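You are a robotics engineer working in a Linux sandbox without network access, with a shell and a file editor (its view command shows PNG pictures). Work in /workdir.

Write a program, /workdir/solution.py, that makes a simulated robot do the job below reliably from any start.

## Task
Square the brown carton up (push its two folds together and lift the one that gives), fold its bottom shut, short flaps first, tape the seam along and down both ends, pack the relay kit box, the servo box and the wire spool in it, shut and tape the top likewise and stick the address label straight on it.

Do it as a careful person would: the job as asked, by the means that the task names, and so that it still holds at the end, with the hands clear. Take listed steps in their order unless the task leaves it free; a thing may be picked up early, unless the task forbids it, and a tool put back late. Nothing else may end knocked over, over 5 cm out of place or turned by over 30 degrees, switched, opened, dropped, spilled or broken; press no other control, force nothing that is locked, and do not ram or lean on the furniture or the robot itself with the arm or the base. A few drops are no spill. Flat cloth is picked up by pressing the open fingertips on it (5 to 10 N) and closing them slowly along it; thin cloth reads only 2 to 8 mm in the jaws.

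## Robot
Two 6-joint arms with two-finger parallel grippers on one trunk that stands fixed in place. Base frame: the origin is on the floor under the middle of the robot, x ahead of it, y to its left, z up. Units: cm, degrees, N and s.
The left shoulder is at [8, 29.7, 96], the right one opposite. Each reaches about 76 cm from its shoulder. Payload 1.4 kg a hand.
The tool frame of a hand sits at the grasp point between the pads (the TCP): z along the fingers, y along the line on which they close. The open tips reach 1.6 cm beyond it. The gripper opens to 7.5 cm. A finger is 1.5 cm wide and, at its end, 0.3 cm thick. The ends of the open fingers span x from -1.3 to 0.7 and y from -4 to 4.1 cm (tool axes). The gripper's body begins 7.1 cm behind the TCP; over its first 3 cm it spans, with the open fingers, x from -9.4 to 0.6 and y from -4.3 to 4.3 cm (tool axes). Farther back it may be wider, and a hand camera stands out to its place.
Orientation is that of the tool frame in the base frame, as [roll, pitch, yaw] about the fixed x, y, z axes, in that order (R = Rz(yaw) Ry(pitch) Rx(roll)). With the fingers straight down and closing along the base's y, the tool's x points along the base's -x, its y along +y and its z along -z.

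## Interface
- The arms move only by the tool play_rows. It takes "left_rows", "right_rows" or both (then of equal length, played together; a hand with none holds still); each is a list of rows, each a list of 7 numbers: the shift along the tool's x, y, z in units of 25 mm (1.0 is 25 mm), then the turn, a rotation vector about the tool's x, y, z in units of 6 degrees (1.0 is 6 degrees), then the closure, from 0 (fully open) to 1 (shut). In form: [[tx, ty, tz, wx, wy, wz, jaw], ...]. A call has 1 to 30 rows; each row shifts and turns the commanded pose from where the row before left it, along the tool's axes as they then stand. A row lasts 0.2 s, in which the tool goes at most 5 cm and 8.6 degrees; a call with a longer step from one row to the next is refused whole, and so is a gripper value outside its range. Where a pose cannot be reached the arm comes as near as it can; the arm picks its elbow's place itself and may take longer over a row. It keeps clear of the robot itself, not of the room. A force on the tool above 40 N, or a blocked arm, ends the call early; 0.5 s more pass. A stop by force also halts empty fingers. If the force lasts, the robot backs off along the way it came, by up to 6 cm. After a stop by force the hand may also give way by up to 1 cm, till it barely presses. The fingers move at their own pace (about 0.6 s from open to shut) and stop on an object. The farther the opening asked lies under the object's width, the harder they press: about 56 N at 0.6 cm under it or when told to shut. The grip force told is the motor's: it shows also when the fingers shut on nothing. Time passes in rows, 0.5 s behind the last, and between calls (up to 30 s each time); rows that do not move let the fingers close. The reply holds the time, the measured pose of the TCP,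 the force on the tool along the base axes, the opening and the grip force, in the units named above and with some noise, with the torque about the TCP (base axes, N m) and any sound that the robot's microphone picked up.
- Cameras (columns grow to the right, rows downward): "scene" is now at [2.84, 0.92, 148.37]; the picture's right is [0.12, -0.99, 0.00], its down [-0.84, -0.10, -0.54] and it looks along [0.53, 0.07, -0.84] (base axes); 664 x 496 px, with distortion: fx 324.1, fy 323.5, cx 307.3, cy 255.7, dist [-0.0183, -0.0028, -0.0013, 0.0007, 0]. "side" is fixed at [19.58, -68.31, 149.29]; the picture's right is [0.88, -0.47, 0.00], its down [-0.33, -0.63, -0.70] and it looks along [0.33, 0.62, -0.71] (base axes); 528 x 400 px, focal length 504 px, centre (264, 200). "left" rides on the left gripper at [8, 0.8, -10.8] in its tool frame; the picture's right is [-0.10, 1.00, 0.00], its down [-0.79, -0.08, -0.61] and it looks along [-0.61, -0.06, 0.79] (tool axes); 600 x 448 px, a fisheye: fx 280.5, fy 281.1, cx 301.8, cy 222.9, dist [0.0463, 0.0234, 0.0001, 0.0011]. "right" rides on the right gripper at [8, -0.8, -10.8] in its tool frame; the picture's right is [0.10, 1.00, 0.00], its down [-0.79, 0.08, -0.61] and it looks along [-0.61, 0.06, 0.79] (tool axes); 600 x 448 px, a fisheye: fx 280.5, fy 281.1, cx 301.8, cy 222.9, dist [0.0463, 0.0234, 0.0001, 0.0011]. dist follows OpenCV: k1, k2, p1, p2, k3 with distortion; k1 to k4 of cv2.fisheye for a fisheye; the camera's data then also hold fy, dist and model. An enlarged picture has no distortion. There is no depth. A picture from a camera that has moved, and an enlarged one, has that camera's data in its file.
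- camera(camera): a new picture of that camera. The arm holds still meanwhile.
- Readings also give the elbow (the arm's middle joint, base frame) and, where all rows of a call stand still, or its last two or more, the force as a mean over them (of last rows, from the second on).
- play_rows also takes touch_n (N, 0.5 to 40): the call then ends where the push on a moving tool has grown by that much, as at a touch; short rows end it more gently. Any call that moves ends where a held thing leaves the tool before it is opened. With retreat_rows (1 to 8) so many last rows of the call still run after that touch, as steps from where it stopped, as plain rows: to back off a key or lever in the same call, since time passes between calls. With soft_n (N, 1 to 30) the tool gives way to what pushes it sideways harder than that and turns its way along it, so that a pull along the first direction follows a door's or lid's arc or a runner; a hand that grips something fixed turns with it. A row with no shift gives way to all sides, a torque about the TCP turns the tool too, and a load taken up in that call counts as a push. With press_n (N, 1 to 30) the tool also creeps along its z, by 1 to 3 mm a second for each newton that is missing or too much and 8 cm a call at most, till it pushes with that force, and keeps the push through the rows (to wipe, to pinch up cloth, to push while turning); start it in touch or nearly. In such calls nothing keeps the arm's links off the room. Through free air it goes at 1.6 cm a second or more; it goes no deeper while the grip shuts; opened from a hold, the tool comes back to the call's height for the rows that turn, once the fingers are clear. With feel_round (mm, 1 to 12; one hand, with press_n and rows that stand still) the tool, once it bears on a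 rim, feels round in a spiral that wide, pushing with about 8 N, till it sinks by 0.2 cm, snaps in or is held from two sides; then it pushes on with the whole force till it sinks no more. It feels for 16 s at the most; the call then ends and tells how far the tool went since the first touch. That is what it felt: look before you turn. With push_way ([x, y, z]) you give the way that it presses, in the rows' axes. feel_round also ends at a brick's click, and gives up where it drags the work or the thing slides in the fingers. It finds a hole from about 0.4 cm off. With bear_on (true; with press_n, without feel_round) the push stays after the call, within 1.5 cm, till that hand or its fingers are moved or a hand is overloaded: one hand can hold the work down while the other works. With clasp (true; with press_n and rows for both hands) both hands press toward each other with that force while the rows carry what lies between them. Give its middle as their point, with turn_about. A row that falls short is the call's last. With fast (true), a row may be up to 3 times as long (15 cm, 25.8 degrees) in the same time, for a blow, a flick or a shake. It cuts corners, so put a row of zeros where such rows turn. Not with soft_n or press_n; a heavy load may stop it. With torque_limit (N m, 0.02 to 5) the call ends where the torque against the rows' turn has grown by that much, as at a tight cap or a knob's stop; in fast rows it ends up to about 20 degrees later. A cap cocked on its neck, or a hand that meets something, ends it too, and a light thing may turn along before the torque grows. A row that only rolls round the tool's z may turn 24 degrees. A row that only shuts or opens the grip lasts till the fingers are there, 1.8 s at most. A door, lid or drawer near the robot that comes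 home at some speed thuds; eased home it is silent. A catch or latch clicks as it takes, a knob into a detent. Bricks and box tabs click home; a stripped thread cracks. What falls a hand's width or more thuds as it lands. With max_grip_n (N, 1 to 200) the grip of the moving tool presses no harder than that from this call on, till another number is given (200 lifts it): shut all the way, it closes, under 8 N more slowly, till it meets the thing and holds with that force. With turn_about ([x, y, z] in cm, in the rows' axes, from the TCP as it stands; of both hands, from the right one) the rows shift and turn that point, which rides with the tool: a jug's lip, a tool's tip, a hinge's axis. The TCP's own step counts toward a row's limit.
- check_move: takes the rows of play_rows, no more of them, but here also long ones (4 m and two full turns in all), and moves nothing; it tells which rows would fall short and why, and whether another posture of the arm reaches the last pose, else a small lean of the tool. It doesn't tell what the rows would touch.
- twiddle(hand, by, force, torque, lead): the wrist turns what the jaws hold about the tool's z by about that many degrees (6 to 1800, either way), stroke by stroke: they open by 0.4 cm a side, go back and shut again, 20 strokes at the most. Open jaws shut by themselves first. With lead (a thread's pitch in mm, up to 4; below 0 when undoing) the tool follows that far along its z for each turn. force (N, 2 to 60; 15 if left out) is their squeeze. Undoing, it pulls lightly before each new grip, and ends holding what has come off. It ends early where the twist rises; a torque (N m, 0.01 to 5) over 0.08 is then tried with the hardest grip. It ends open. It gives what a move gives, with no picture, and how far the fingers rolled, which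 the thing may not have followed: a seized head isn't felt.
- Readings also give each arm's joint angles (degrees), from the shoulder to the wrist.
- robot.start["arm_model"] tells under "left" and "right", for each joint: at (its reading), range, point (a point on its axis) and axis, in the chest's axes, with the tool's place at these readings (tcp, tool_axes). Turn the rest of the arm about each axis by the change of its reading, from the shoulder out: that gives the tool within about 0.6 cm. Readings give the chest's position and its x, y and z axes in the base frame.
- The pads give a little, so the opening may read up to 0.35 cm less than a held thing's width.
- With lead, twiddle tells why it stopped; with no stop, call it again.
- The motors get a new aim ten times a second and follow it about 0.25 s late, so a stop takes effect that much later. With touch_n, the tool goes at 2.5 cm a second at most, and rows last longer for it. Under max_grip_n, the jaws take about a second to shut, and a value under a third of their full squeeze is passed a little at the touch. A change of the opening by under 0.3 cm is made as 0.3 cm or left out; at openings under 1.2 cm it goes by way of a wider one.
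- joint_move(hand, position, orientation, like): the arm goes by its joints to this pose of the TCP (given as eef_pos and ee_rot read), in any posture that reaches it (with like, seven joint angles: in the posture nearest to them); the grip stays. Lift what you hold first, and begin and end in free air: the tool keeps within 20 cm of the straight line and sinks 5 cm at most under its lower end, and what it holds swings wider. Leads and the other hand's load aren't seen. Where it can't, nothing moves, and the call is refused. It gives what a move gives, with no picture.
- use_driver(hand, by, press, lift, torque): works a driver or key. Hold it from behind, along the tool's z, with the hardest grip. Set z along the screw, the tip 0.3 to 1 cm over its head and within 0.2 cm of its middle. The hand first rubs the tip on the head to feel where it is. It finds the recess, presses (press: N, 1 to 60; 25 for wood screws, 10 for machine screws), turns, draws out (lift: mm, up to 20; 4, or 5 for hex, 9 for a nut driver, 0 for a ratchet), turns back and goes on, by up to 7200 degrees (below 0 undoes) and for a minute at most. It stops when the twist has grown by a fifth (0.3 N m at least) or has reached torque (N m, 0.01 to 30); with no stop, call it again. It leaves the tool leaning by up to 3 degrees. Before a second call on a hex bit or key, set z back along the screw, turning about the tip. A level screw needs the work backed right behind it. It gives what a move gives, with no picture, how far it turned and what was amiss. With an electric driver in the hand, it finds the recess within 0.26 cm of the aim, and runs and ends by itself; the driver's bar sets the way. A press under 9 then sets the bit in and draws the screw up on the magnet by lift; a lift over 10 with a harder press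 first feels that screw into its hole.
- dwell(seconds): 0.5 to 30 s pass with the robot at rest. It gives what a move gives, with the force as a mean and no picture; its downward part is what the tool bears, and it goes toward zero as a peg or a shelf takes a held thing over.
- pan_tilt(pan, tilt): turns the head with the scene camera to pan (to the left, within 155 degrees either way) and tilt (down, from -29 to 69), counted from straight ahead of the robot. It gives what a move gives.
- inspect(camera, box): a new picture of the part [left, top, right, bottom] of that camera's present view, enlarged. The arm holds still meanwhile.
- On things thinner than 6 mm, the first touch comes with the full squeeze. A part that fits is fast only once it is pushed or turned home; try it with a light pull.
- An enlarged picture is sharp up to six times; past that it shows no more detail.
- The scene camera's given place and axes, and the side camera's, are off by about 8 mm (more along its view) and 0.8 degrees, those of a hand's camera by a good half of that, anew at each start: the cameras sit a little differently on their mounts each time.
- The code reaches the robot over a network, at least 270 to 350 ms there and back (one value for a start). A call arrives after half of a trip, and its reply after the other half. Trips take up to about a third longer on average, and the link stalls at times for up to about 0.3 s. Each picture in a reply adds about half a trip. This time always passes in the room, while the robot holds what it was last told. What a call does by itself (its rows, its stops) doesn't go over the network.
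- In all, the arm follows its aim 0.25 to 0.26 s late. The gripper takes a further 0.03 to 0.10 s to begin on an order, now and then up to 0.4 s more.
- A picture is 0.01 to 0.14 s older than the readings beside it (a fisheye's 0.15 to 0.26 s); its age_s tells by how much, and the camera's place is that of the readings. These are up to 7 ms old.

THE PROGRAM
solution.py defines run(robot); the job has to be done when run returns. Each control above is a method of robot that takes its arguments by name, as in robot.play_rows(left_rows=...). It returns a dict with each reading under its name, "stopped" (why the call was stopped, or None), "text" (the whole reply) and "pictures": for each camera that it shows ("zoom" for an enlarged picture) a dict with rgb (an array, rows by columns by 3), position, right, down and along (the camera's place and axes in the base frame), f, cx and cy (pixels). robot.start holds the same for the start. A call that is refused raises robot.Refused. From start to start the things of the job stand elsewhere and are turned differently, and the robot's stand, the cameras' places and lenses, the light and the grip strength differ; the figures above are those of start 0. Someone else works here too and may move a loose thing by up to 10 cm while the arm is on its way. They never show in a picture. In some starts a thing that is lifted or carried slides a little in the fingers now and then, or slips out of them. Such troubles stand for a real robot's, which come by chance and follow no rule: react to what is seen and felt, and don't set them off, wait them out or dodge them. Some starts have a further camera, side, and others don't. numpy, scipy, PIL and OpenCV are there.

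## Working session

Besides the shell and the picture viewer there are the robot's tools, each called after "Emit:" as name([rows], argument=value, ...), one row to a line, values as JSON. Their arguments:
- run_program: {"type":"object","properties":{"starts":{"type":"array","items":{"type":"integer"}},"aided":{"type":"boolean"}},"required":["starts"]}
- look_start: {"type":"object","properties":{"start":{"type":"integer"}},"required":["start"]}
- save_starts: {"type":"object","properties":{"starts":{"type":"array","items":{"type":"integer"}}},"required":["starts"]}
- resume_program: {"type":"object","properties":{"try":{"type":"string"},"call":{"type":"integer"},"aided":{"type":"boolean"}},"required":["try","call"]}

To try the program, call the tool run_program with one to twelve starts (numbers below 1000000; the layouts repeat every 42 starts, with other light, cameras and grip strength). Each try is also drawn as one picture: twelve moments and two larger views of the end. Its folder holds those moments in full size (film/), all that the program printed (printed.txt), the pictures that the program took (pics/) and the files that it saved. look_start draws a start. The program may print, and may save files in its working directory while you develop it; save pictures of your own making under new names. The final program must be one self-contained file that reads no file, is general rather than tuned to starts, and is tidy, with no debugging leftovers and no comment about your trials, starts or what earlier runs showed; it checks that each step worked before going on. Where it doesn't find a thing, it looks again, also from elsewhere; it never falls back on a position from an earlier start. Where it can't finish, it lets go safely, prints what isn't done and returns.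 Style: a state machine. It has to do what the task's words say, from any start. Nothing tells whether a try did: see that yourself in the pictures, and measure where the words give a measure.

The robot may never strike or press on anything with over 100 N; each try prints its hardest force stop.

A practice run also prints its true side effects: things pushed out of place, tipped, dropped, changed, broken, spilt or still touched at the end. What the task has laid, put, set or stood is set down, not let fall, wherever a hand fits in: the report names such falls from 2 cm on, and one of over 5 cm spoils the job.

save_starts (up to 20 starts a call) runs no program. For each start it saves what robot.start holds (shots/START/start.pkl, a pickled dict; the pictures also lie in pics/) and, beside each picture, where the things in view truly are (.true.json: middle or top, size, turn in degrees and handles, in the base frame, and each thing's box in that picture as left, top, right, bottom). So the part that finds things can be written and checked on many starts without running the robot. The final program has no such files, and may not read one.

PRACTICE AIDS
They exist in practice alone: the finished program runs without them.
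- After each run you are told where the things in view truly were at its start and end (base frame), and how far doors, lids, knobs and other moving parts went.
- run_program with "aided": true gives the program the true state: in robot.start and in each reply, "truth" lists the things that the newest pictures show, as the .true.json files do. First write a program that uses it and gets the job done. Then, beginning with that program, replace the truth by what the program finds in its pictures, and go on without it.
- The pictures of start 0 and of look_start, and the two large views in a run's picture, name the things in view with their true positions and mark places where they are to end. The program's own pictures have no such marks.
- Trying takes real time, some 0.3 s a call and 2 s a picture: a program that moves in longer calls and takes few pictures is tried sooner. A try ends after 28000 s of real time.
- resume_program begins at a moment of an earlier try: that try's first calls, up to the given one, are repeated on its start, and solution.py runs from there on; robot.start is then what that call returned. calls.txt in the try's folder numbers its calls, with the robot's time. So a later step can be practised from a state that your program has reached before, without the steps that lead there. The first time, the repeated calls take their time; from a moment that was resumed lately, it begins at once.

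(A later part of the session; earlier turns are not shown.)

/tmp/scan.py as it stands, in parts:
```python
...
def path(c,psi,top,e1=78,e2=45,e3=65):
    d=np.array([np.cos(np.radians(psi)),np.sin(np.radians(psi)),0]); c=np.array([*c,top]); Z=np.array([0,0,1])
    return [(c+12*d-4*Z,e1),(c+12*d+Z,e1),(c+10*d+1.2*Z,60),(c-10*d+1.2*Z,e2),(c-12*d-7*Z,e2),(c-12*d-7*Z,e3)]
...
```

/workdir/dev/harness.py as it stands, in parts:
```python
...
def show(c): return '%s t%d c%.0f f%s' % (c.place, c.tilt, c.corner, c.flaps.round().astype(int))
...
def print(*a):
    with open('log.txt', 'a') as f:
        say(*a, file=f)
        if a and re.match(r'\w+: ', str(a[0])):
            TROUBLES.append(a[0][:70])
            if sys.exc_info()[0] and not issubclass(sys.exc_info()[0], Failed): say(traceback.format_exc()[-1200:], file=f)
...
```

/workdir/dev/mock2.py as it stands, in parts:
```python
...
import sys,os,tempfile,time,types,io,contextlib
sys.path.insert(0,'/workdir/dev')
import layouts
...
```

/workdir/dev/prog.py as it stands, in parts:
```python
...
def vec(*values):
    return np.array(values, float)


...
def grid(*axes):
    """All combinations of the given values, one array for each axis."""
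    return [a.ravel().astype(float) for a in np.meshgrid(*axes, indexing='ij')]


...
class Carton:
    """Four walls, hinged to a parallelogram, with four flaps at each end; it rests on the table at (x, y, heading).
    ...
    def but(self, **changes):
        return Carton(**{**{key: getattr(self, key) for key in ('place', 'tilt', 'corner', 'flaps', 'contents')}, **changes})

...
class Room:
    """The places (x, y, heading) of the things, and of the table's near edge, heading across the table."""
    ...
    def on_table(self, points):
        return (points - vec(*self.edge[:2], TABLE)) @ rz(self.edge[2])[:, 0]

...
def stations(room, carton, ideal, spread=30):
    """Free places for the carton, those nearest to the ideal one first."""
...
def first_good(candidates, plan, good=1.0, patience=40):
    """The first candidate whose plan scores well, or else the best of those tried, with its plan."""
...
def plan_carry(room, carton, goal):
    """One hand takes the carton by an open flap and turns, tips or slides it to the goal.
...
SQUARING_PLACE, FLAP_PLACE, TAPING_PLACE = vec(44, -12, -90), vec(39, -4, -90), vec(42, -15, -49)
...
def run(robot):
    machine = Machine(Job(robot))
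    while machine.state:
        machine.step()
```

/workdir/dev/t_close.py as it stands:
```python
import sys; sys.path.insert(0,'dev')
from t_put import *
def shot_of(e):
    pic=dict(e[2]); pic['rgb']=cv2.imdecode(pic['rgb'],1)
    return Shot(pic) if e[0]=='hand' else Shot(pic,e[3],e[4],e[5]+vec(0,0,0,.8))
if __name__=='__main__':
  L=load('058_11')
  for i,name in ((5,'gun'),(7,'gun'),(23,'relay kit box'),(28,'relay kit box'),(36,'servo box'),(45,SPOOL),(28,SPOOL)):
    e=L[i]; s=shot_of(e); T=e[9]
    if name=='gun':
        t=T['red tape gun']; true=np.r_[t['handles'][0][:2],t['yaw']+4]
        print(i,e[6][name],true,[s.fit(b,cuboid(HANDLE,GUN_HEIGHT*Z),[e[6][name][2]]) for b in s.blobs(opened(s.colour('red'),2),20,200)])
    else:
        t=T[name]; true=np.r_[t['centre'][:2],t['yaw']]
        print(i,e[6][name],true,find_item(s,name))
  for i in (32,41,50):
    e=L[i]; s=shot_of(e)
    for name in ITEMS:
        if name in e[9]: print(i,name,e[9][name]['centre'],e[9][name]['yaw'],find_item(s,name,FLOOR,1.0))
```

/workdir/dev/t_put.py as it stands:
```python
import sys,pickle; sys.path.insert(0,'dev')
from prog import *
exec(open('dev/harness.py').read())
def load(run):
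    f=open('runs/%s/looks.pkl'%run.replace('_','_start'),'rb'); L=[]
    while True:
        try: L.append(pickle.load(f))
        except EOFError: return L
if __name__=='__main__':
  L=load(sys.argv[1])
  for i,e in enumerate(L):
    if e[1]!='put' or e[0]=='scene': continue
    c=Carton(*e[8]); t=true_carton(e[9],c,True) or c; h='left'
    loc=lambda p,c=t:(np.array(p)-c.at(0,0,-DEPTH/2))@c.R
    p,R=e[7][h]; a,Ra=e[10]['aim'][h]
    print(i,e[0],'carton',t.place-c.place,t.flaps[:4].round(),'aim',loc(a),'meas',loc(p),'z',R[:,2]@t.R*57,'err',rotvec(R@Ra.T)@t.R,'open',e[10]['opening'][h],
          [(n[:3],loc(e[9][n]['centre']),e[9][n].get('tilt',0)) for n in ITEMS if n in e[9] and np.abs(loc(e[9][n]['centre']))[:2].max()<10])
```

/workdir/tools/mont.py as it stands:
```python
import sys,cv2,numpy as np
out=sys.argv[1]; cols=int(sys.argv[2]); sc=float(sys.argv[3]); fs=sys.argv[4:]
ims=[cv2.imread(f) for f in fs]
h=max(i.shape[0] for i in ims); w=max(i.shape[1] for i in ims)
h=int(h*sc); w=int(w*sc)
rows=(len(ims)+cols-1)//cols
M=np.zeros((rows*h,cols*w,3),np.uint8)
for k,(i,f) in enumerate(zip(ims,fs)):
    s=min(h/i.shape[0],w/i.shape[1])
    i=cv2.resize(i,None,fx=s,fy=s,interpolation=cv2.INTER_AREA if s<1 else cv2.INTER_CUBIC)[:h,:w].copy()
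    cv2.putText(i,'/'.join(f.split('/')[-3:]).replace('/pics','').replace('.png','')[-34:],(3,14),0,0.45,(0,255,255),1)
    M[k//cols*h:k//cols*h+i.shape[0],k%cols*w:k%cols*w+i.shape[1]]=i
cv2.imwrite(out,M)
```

```bash
cd /workdir; python3 dev/looks.py 061_2:6,7,8 061_3:7,8,10 061_10:6,7,8 061_12:-3,-2,-1 3
```

```text
(no output)
```

View /workdir/view/m.png

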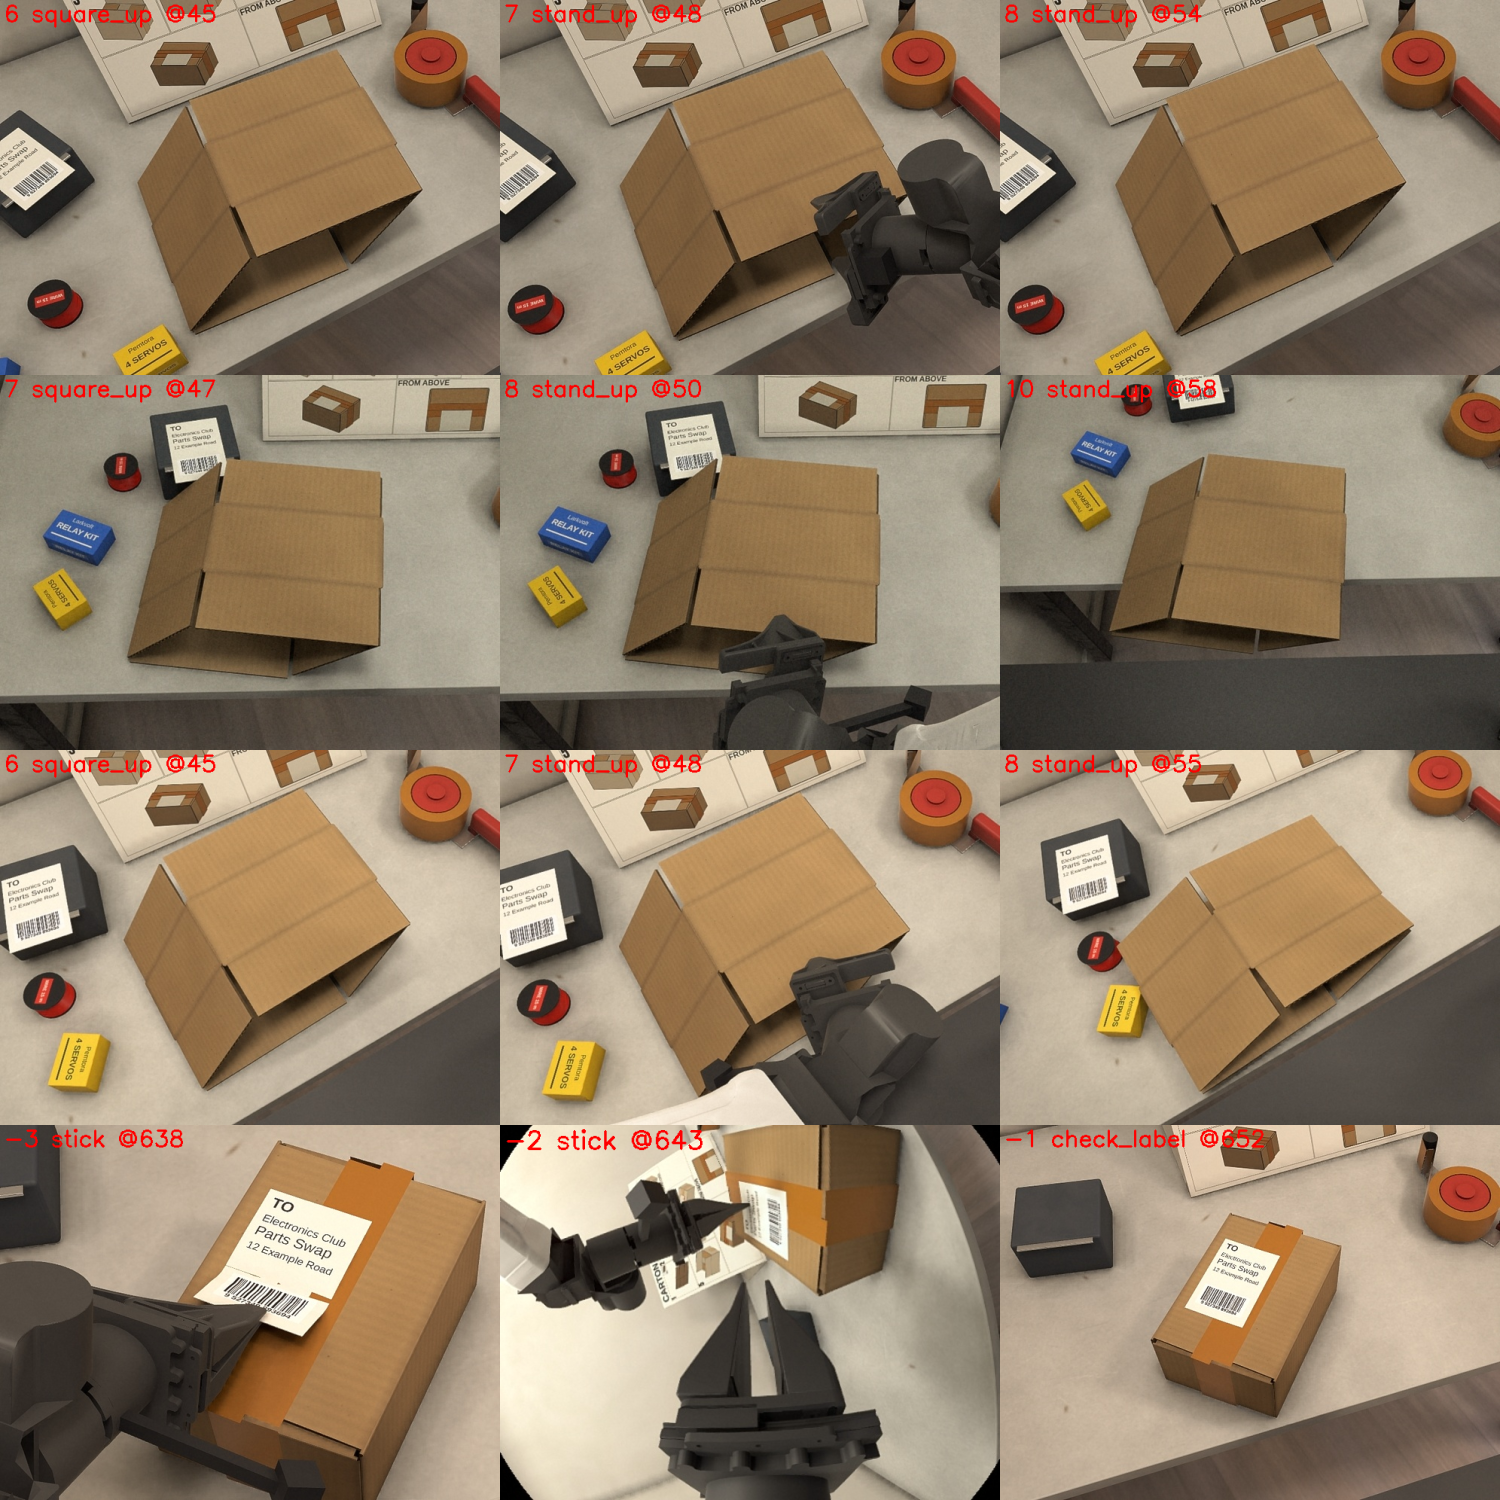

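```bash
cd /workdir; ls runs/061_start3/film runs/061_start10/film | tr '\n' ' '; sed -n 48,58p runs/061_start3/calls.txt | tr '\n' ';'; cat > dev/st.py <<'EOF'
import sys,pickle; sys.path.insert(0,'/workdir/dev')
from t_close import *
from builtins import print
def states(run):
    f=open('/workdir/runs/%s/state4.pkl'%run.replace('_','_start'),'rb'); L=[]
    while True:
        try: L.append(pickle.load(f))
        except EOFError: return L
def state_at(run,name,nth=0):
    e=[e for e in states(run) if e[8]==name][nth]; r=Room(); r.__dict__.update(e[3]); return r,Carton(*e[2]),e
EOF
cat > /tmp/t.py <<'EOF'
import sys; sys.path.insert(0,'dev')
from st import *
for s in (0,2,3,4,5,6,8,10,12):
    r,tube,e=state_at('061_%d'%s,'stand_up')
    ideal = vec(*FLAP_PLACE[:2], tube.place[2] / 2 - 45)
    g,p=first_good(stations(r, tube.but(tilt=0), ideal, 60), lambda c: plan_carry(r, tube, c), 1.2)
    (h,P),=p.poses.items(); R=P[1][1]; gr=grid(np.arange(-4.5, 4.6, 1.5) * 1.5, range(-75, 76, 15), (0, 180))
    print(s,show(tube),'->',g.place,h,'%.1f'%p.score,[a[p.number] for a in gr],'bend %.0f'%np.degrees(np.arccos(abs(R[2,1]))),'edge %.0f'%r.on_table(g.centre))
EOF
python3 /tmp/t.py
```

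```text
runs/061_start10/film: 00_0s.png 01_8s.png 02_15s.png 03_31s.png 04_44s.png 05_62s.png 06_75s.png 07_101s.png 08_124s.png 09_139s.png 10_205s.png 11_224s.png  runs/061_start3/film: 00_0s.png 01_10s.png 02_15s.png 03_32s.png 04_42s.png 05_62s.png 06_78s.png 07_98s.png 08_111s.png 09_134s.png 10_151s.png 11_183s.png 48 87.3 s play_rows;49 93.2 s play_rows;50 93.5 s inspect;51 96.4 s play_rows;52 98.4 s play_rows;53 103.0 s play_rows;54 104.9 s play_rows;55 106.3 s play_rows;56 110.4 s play_rows;57 110.7 s inspect;58 114.1 s inspect;0 [ 45.3  -4.9 -69.8] t90 c47 f[0 0 0 0 0 0 0 0] -> [ 41.   -3.  -78.9] left 1.3 [-2.25, -45.0, 0.0] bend 20 edge 11
2 [ 52.7 -12.7 -95. ] t90 c46 f[0 0 0 0 0 0 0 0] -> [ 41.  -12.  -97.5] right 0.7 [0.0, 45.0, 180.0] bend 40 edge 5
3 [ 45.2   0.1 -97.8] t90 c50 f[0 0 0 0 0 0 0 0] -> [ 38.   -3.  -92.9] right 1.3 [0.0, 30.0, 180.0] bend 30 edge 8
4 [ 36.7  -2.9 -83.6] t90 c68 f[0 0 0 0 0 0 0 0] -> [ 35.   -3.  -86.8] left 1.1 [-4.5, -30.0, 0.0] bend 30 edge 14
5 [ 47.4 -15.8 -81.9] t90 c45 f[0 0 0 0 0 0 0 0] -> [  38.  -12. -102.] right 0.4 [4.5, 30.0, 180.0] bend 40 edge 8
6 [ 39.7 -13.1 -93.7] t90 c73 f[0 0 0 0 0 0 0 0] -> [ 35.  -12.  -88.9] left 1.0 [-4.5, -45.0, 0.0] bend 30 edge 10
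8 [  50.1  -11.6 -106.9] t90 c46 f[0 0 0 0 0 0 0 0] -> [  41.    -9.  -101.4] right 1.4 [-2.25, 30.0, 180.0] bend 20 edge 6
10 [ 39.2  -8.8 -86.5] t90 c50 f[0 0 0 0 0 0 0 0] -> [ 32.   -3.  -88.3] left 1.0 [-2.25, -30.0, 0.0] bend 40 edge 11
12 [ 44.  -13.5 -99.3] t90 c56 f[0 0 0 0 0 0 0 0] -> [  38.   -12.  -100.7] right 1.0 [-6.75, 30.0, 180.0] bend 30 edge 8
```

```bash
cd /workdir; python3 tools/mont.py view/m.png 3 0.75 runs/061_start3/film/0[678]*.png runs/061_start10/film/0[678]*.png; for s in 0 4 6 8; do echo == $s; head -14 runs/061_start$s/log.txt | cut -c1-150; done
```

```text
== 0
survey @1 t=1
  see [ 45.7  -8.3 -68.3] t90 c2 f[0 0 0 0 0 0 0 0] off [-0.4 -0.2 -1.5]
square_up @12 t=19
  see [ 45.3  -4.9 -69.8] t90 c47 f[0 0 0 0 0 0 0 0] off [ 1.3 -1.  -1.5]
stand_up @48 t=90
  see [ 41.   -4.8 -78.3] t0 c63 f[-1 12 -1 -1  0  0  0  0] off [ 0.  -1.8  0.6]
true_up @58 t=118
  bring [ 41.   -4.8 -78.3] 1.8 cpu0
  see [ 42.1  -3.5 -96.4] t0 c91 f[-1  2 -1  2  0  0  0  0] off [ 1.1  1.3 -4.5]
fold_short @70 t=150
  bring [ 42.1  -3.5 -96.4] 1.8 cpu0
  STOP@74 stopped in row 3 (right hand): the held thing left the tool; the commanded pose is now the measured one
  see [ 42.3  -3.1 -96.4] t0 c89 f[ 0 94 -1 92  0  0  0  0] off [0.3 0.4 0. ]
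fold_long @83 t=209
== 4
survey @1 t=1
square_up @12 t=17
  see [ 36.7  -2.9 -83.6] t90 c68 f[0 0 0 0 0 0 0 0] off [ 0.4  1.7 -6.3]
stand_up @46 t=84
  see [ 36.   -3.3 -90.7] t0 c59 f[ 0 -1  0  1  0  0  0  0] off [ 1.  -0.3 -3.9]
true_up @56 t=112
  bring [ 36.   -3.3 -90.7] 1.8 cpu1
  see [  36.    -3.2 -107.5] t0 c90 f[-1  5  0  0  0  0  0  0] off [ 0.   0.1 -1.5]
fold_short @68 t=143
  bring [  36.    -3.2 -107.5] 1.8 cpu0
  STOP@72 stopped in row 1 (left hand): the held thing left the tool; the commanded pose is now the measured one
fold_long @81 t=201
  see [ 41.7 -13.  -51.5] t0 c87 f[ 0 90 -1 93  0  0  0  0] off [ 0.7 -1.  -4.5]
  bring [ 41.7 -13.  -51.5] 1.0 cpu4
== 6
survey @1 t=1
square_up @12 t=18
  STOP@38 stopped in row 2 (right hand): the force on the tool passed its limit at 40 N (the readings are from after the
  see [ 45.1 -15.  -72. ] t90 c2 f[0 0 0 0 0 0 0 0] off [ 5.3 -0.2 12.9]
square_up: the carton stayed flat
square_up @47 t=88
  see [ 39.4 -17.7 -91.6] t90 c2 f[0 0 0 0 0 0 0 0] off [ -5.7  -2.7 -19.6]
square_up @56 t=113
  see [ 39.7 -13.1 -93.7] t90 c73 f[0 0 0 0 0 0 0 0] off [ 0.2 -0.2 -2.1]
stand_up @90 t=181
  see [ 47.7  -7.9 -89.5] t0 c61 f[ 0  1 -3  1  0  0  0  0] off [12.7  4.1 -0.6]
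true_up @103 t=214
  bring [ 47.7  -7.9 -89.5] 1.7 cpu0
  see [  48.7   -8.7 -103.7] t0 c92 f[-1  0 -4  2  0  0  0  0] off [ 1.  -0.8  0.3]
== 8
survey @1 t=0
  see [  48.7  -14.6 -104.5] t90 c2 f[0 0 0 0 0 0 0 0] off [-0.4  1.4 -4.5]
square_up @12 t=17
  see [  50.1  -11.6 -106.9] t90 c46 f[0 0 0 0 0 0 0 0] off [ 0.3 -1.7 -2.4]
stand_up @46 t=85
  see [  39.8  -10.9 -100.8] t0 c58 f[-1 -1 -1 -1  0  0  0  0] off [-1.2 -1.9  0.6]
true_up @56 t=112
  bring [  44.3  -11.8 -105. ] 0.9 cpu5
  see [  44.1  -11.1 -102. ] t0 c91 f[ 0  2  0 -1  0  0  0  0] off [-0.1  0.7  3. ]
fold_short @77 t=166
  bring [  44.1  -11.1 -102. ] 1.3 cpu0
  see [  44.4  -11.6 -100.5] t0 c90 f[-1 95  0 95  0  0  0  0] off [ 0.3 -0.5  1.5]
fold_long @87 t=221
  see [ 46.1 -12.3 -69.8] t0 c87 f[ 1 95 -1 92  0  0  0  0] off [-0.9 -0.3  3.9]
```

View /workdir/view/m.png

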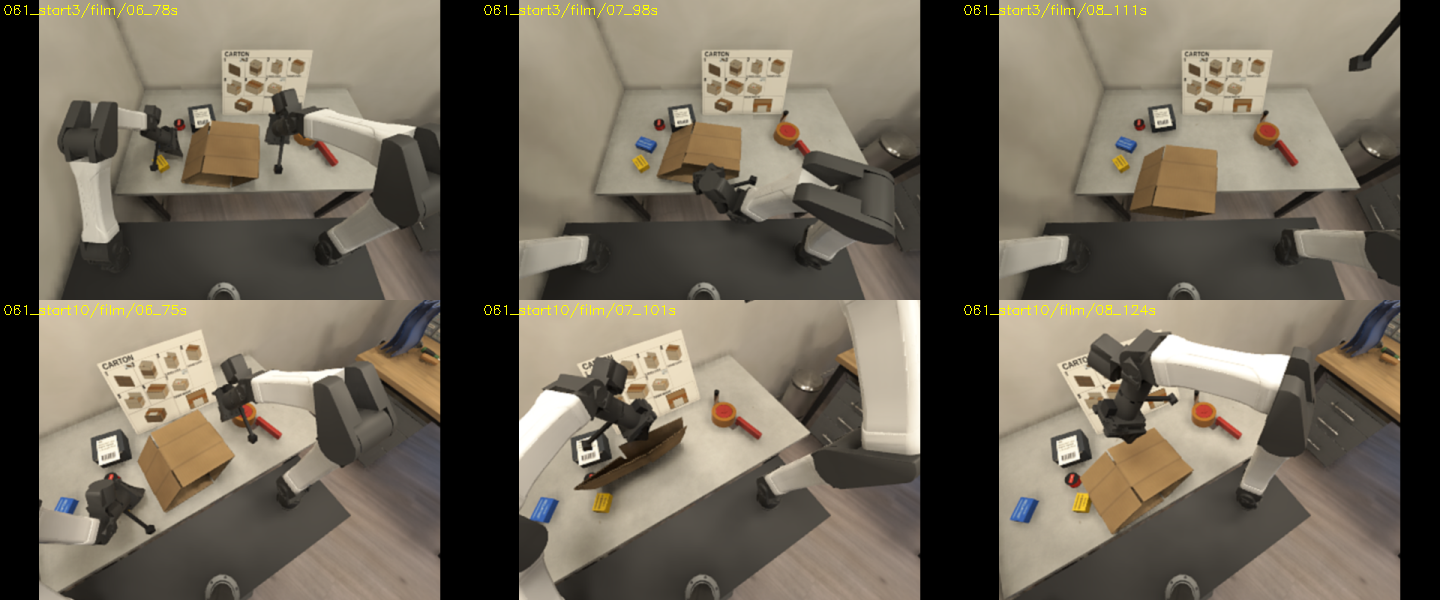

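```bash
cd /workdir
cat runs/061_start1/log.txt; ls runs/061_start1/film | tr '\n' ' '; sed -n 12,48p runs/061_start1/calls.txt | awk '{printf "%s:%s ",$1,$2}'; python3 tools/mont.py view/m.png 3 1 runs/061_start1/film/0[4-9]*.png; grep -n "" runs/019_start11/printed.txt | head -40 | cut -c1-170
```

```text
survey @1 t=1
  see [  51.5  -15.2 -107.9] t90 c2 f[0 0 0 0 0 0 0 0] off [-0.1  1.3 -4.5]
square_up @12 t=19
  STOP@37 stopped in row 4 (right hand): the arm was blocked (hand on something outside); the commanded pose is now the 
  STOP@38 stopped in row 10 (right hand): the force on the tool passed its limit at 40 N (the readings are from after th
  see [  52.8  -12.2 -106.4] t90 c3 f[0 0 0 0 0 0 0 0] off [-0.1 -1.6  1.5]
square_up: the carton stayed flat
square_up @49 t=93
square_up: the flat carton cannot be slid
square_up @51 t=95
square_up: the flat carton cannot be slid
end square_up @53 t=97 real=135 cpu=9
00_0s.png 01_8s.png 02_12s.png 03_24s.png 04_35s.png 05_46s.png 06_52s.png 07_62s.png 08_74s.png 09_85s.png 10_95s.png 11_101s.png 12:19.2 13:24.2 14:24.5 15:27.2 16:29.5 17:31.7 18:33.0 19:34.2 20:35.5 21:36.7 22:38.0 23:39.7 24:41.3 25:43.0 26:44.8 27:46.5 28:48.2 29:49.8 30:51.5 31:53.3 32:54.9 33:56.6 34:58.2 35:59.9 36:61.6 37:63.7 38:66.6 39:73.5 40:77.8 41:79.5 42:84.4 43:85.4 44:86.6 45:88.3 46:88.6 47:89.2 48:91.1 1:/workdir/dev/state/30.9_42.96_3.77_42.70_-31.31.pkl
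2:6 [43.79  3.37 75.21] [-0.12  0.64  0.1 ] F [1.1, 8.4, 3.9] [-1.6, -11.5, -2.5] rw:6.5 lw:6.5 C [45.0, -6.3, 74.2] yaw -92.0 tilt 0
3:15 [43.8   3.44 75.16] [0.29 0.33 0.13] F [0.7, 7.5, 5.4] [1.1, -10.3, -3.5] rw:8.6 lw:8.6 C [45.1, -6.3, 74.8] yaw -91.0 tilt 3
4:30 [43.82  3.49 75.15] [ 0.79 -0.54  0.24] F [1.0, 7.7, 2.5] [0.0, -9.9, -2.5] lw:10.2 rw:10.2 C [45.3, -6.2, 75.7] yaw -91.0 tilt 8
5:45 [43.83  3.49 75.13] [0.72 0.19 0.3 ] F [5.3, 4.6, 2.4] [0.9, -4.0, -3.6] lw:45.8 rw:45.8 C [45.2, -6.4, 74.3] yaw -91.0 tilt 1
6:60 [43.87  3.59 75.1 ] [0.91 0.72 0.49] F [-3.1, 3.8, 5.9] [0.7, -3.9, -3.2] lw:63.9 rw:63.9 C [45.3, -6.4, 74.3] yaw -90.0 tilt 1
7:75 [43.84  3.56 75.09] [0.76 0.82 0.45] F [2.3, 3.2, 3.8] [-0.5, -3.1, -3.4] lw:79.5 rw:79.5 C [45.2, -6.5, 74.3] yaw -91.0 tilt 1
8:90 [43.86  3.59 75.09] [0.76 0.55 0.66] F [2.0, 3.8, 4.8] [-5.3, -4.5, -2.3] lw:92.5 rw:92.5 C [45.1, -6.6, 74.6] yaw -92.0 tilt 2
9:100 [43.86  3.58 75.1 ] [ 0.84 -0.25  0.54] F [-2.8, 6.1, 4.9] [-4.7, -6.3, -1.6] lw:106.7 rw:106.7 lbf:1.0 C [44.8, -8.3, 74.8] yaw -92.0 tilt 3
10:110 [43.87  3.61 75.08] [-0.07 -1.81 -0.  ] F [-1.9, 6.1, 3.3] [-5.9, -12.4, -1.1] lw:117.9 rw:117.9 lbf:1.0 C [44.5, -9.5, 74.8] yaw -95.0 tilt 3
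11:back 95 lw:95.0 lbf:1.0 rw:95.0 C [45.2, -7.0, 74.2] yaw -93.0 tilt 0
12:back 85 lw:84.5 lbf:1.0 rw:84.5 C [45.2, -6.7, 74.2] yaw -93.0 tilt 0
13:back 75 lw:74.8 rw:74.8 lbf:1.0 C [45.2, -6.7, 74.2] yaw -93.0 tilt 0
14:back 60 lw:60.0 rw:60.0 lbf:1.0 C [45.2, -6.7, 74.2] yaw -93.0 tilt 0
15:back 45 lw:60.0 lbf:1.0 rw:60.0 ftf:1.2 C [45.2, -6.7, 74.2] yaw -93.0 tilt 0
16:later lw:60.0 lbf:1.0 rw:60.0 ftf:1.2 C [45.2, -6.7, 74.2] yaw -93.0 tilt 0
```

View /workdir/view/m.png

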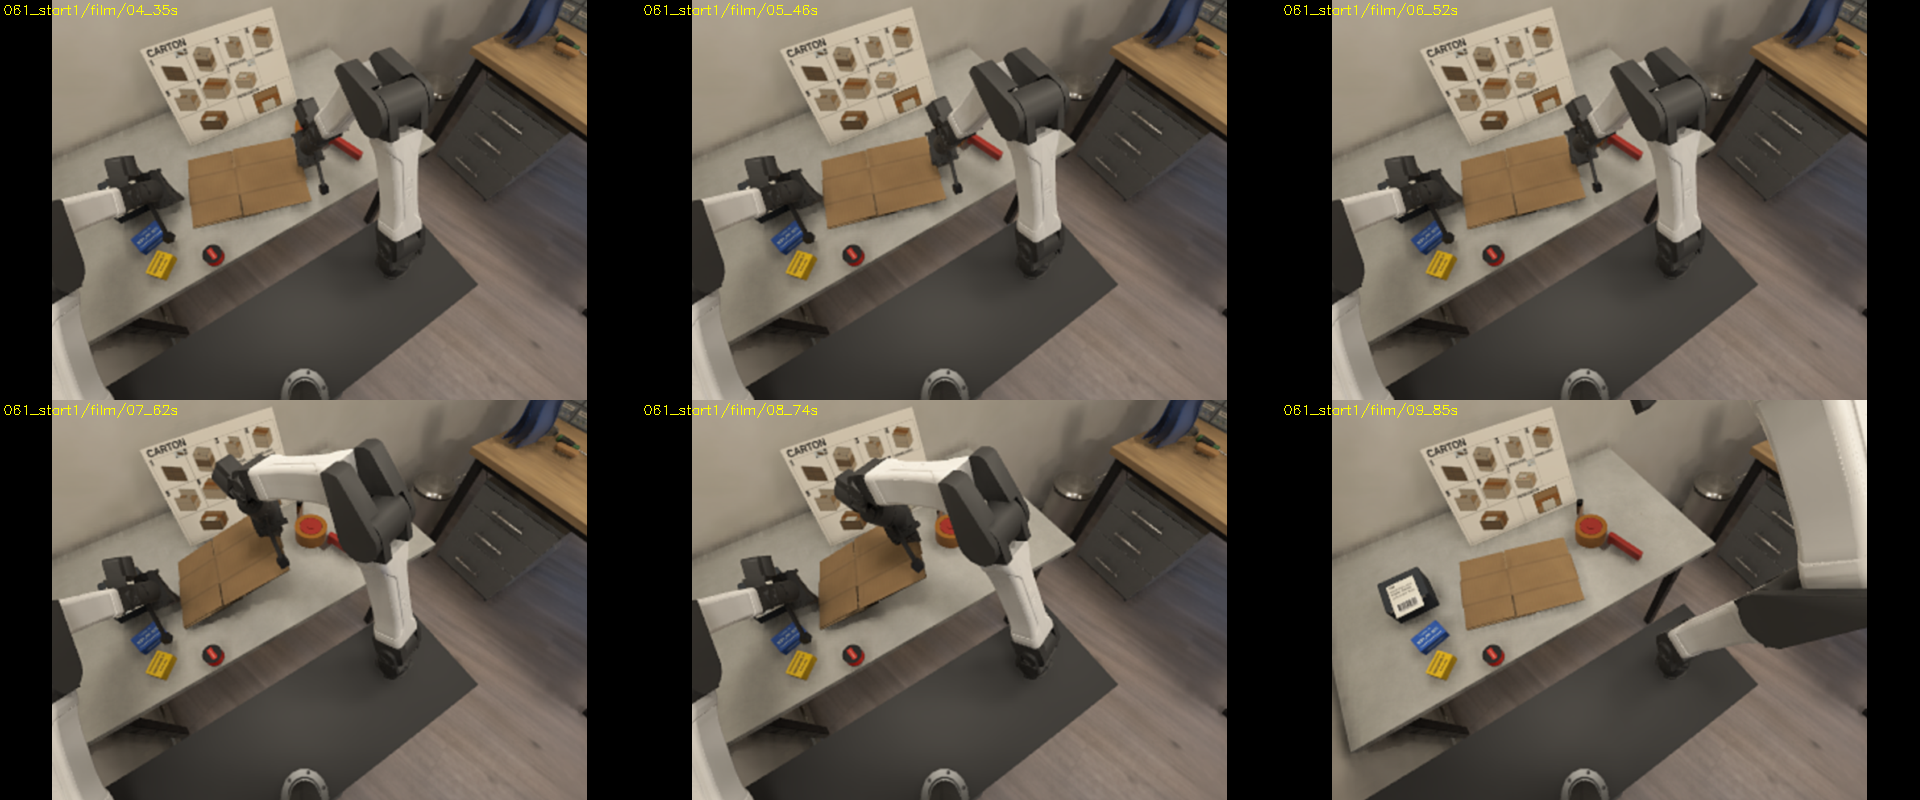

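```bash
cd /workdir && wc -l src/*.py && ls dev tools && nproc
```

```text
   128 src/a_geom.py
   109 src/b_arm.py
   179 src/c_motion.py
   161 src/d_shot.py
    89 src/e_carton.py
   150 src/e_fit.py
   133 src/e_things.py
    39 src/f_calibrate.py
   104 src/g_room.py
   203 src/h_plans.py
   229 src/h_tools.py
    36 src/i_eyes.py
   296 src/j_worker.py
   364 src/k_job.py
    42 src/l_run.py
  2262 total
dev:
__pycache__
coll.py
d.py
ex.py
harness.py
lay.py
layouts.py
lib0.py
lib1.py
looks.py
mock.py
mock2.py
mock_extra.py
old_room_for.txt
prog.py
scan_clasp.py
scan_over.py
st.py
state
surv.py
t_body.py
t_cal.py
t_close.py
t_fit.py
t_fit2.py
t_pack.py
t_plan1.py
t_plan2.py
t_plan3.py
t_put.py
t_slot.py
t_slot2.py
t_static.py
t_surv.py
t_tips.py
x_old.py
x_trace.py

tools:
__pycache__
build.py
cam.py
ed.py
kin.py
kin0.py
mont.py
summ.py
2
```

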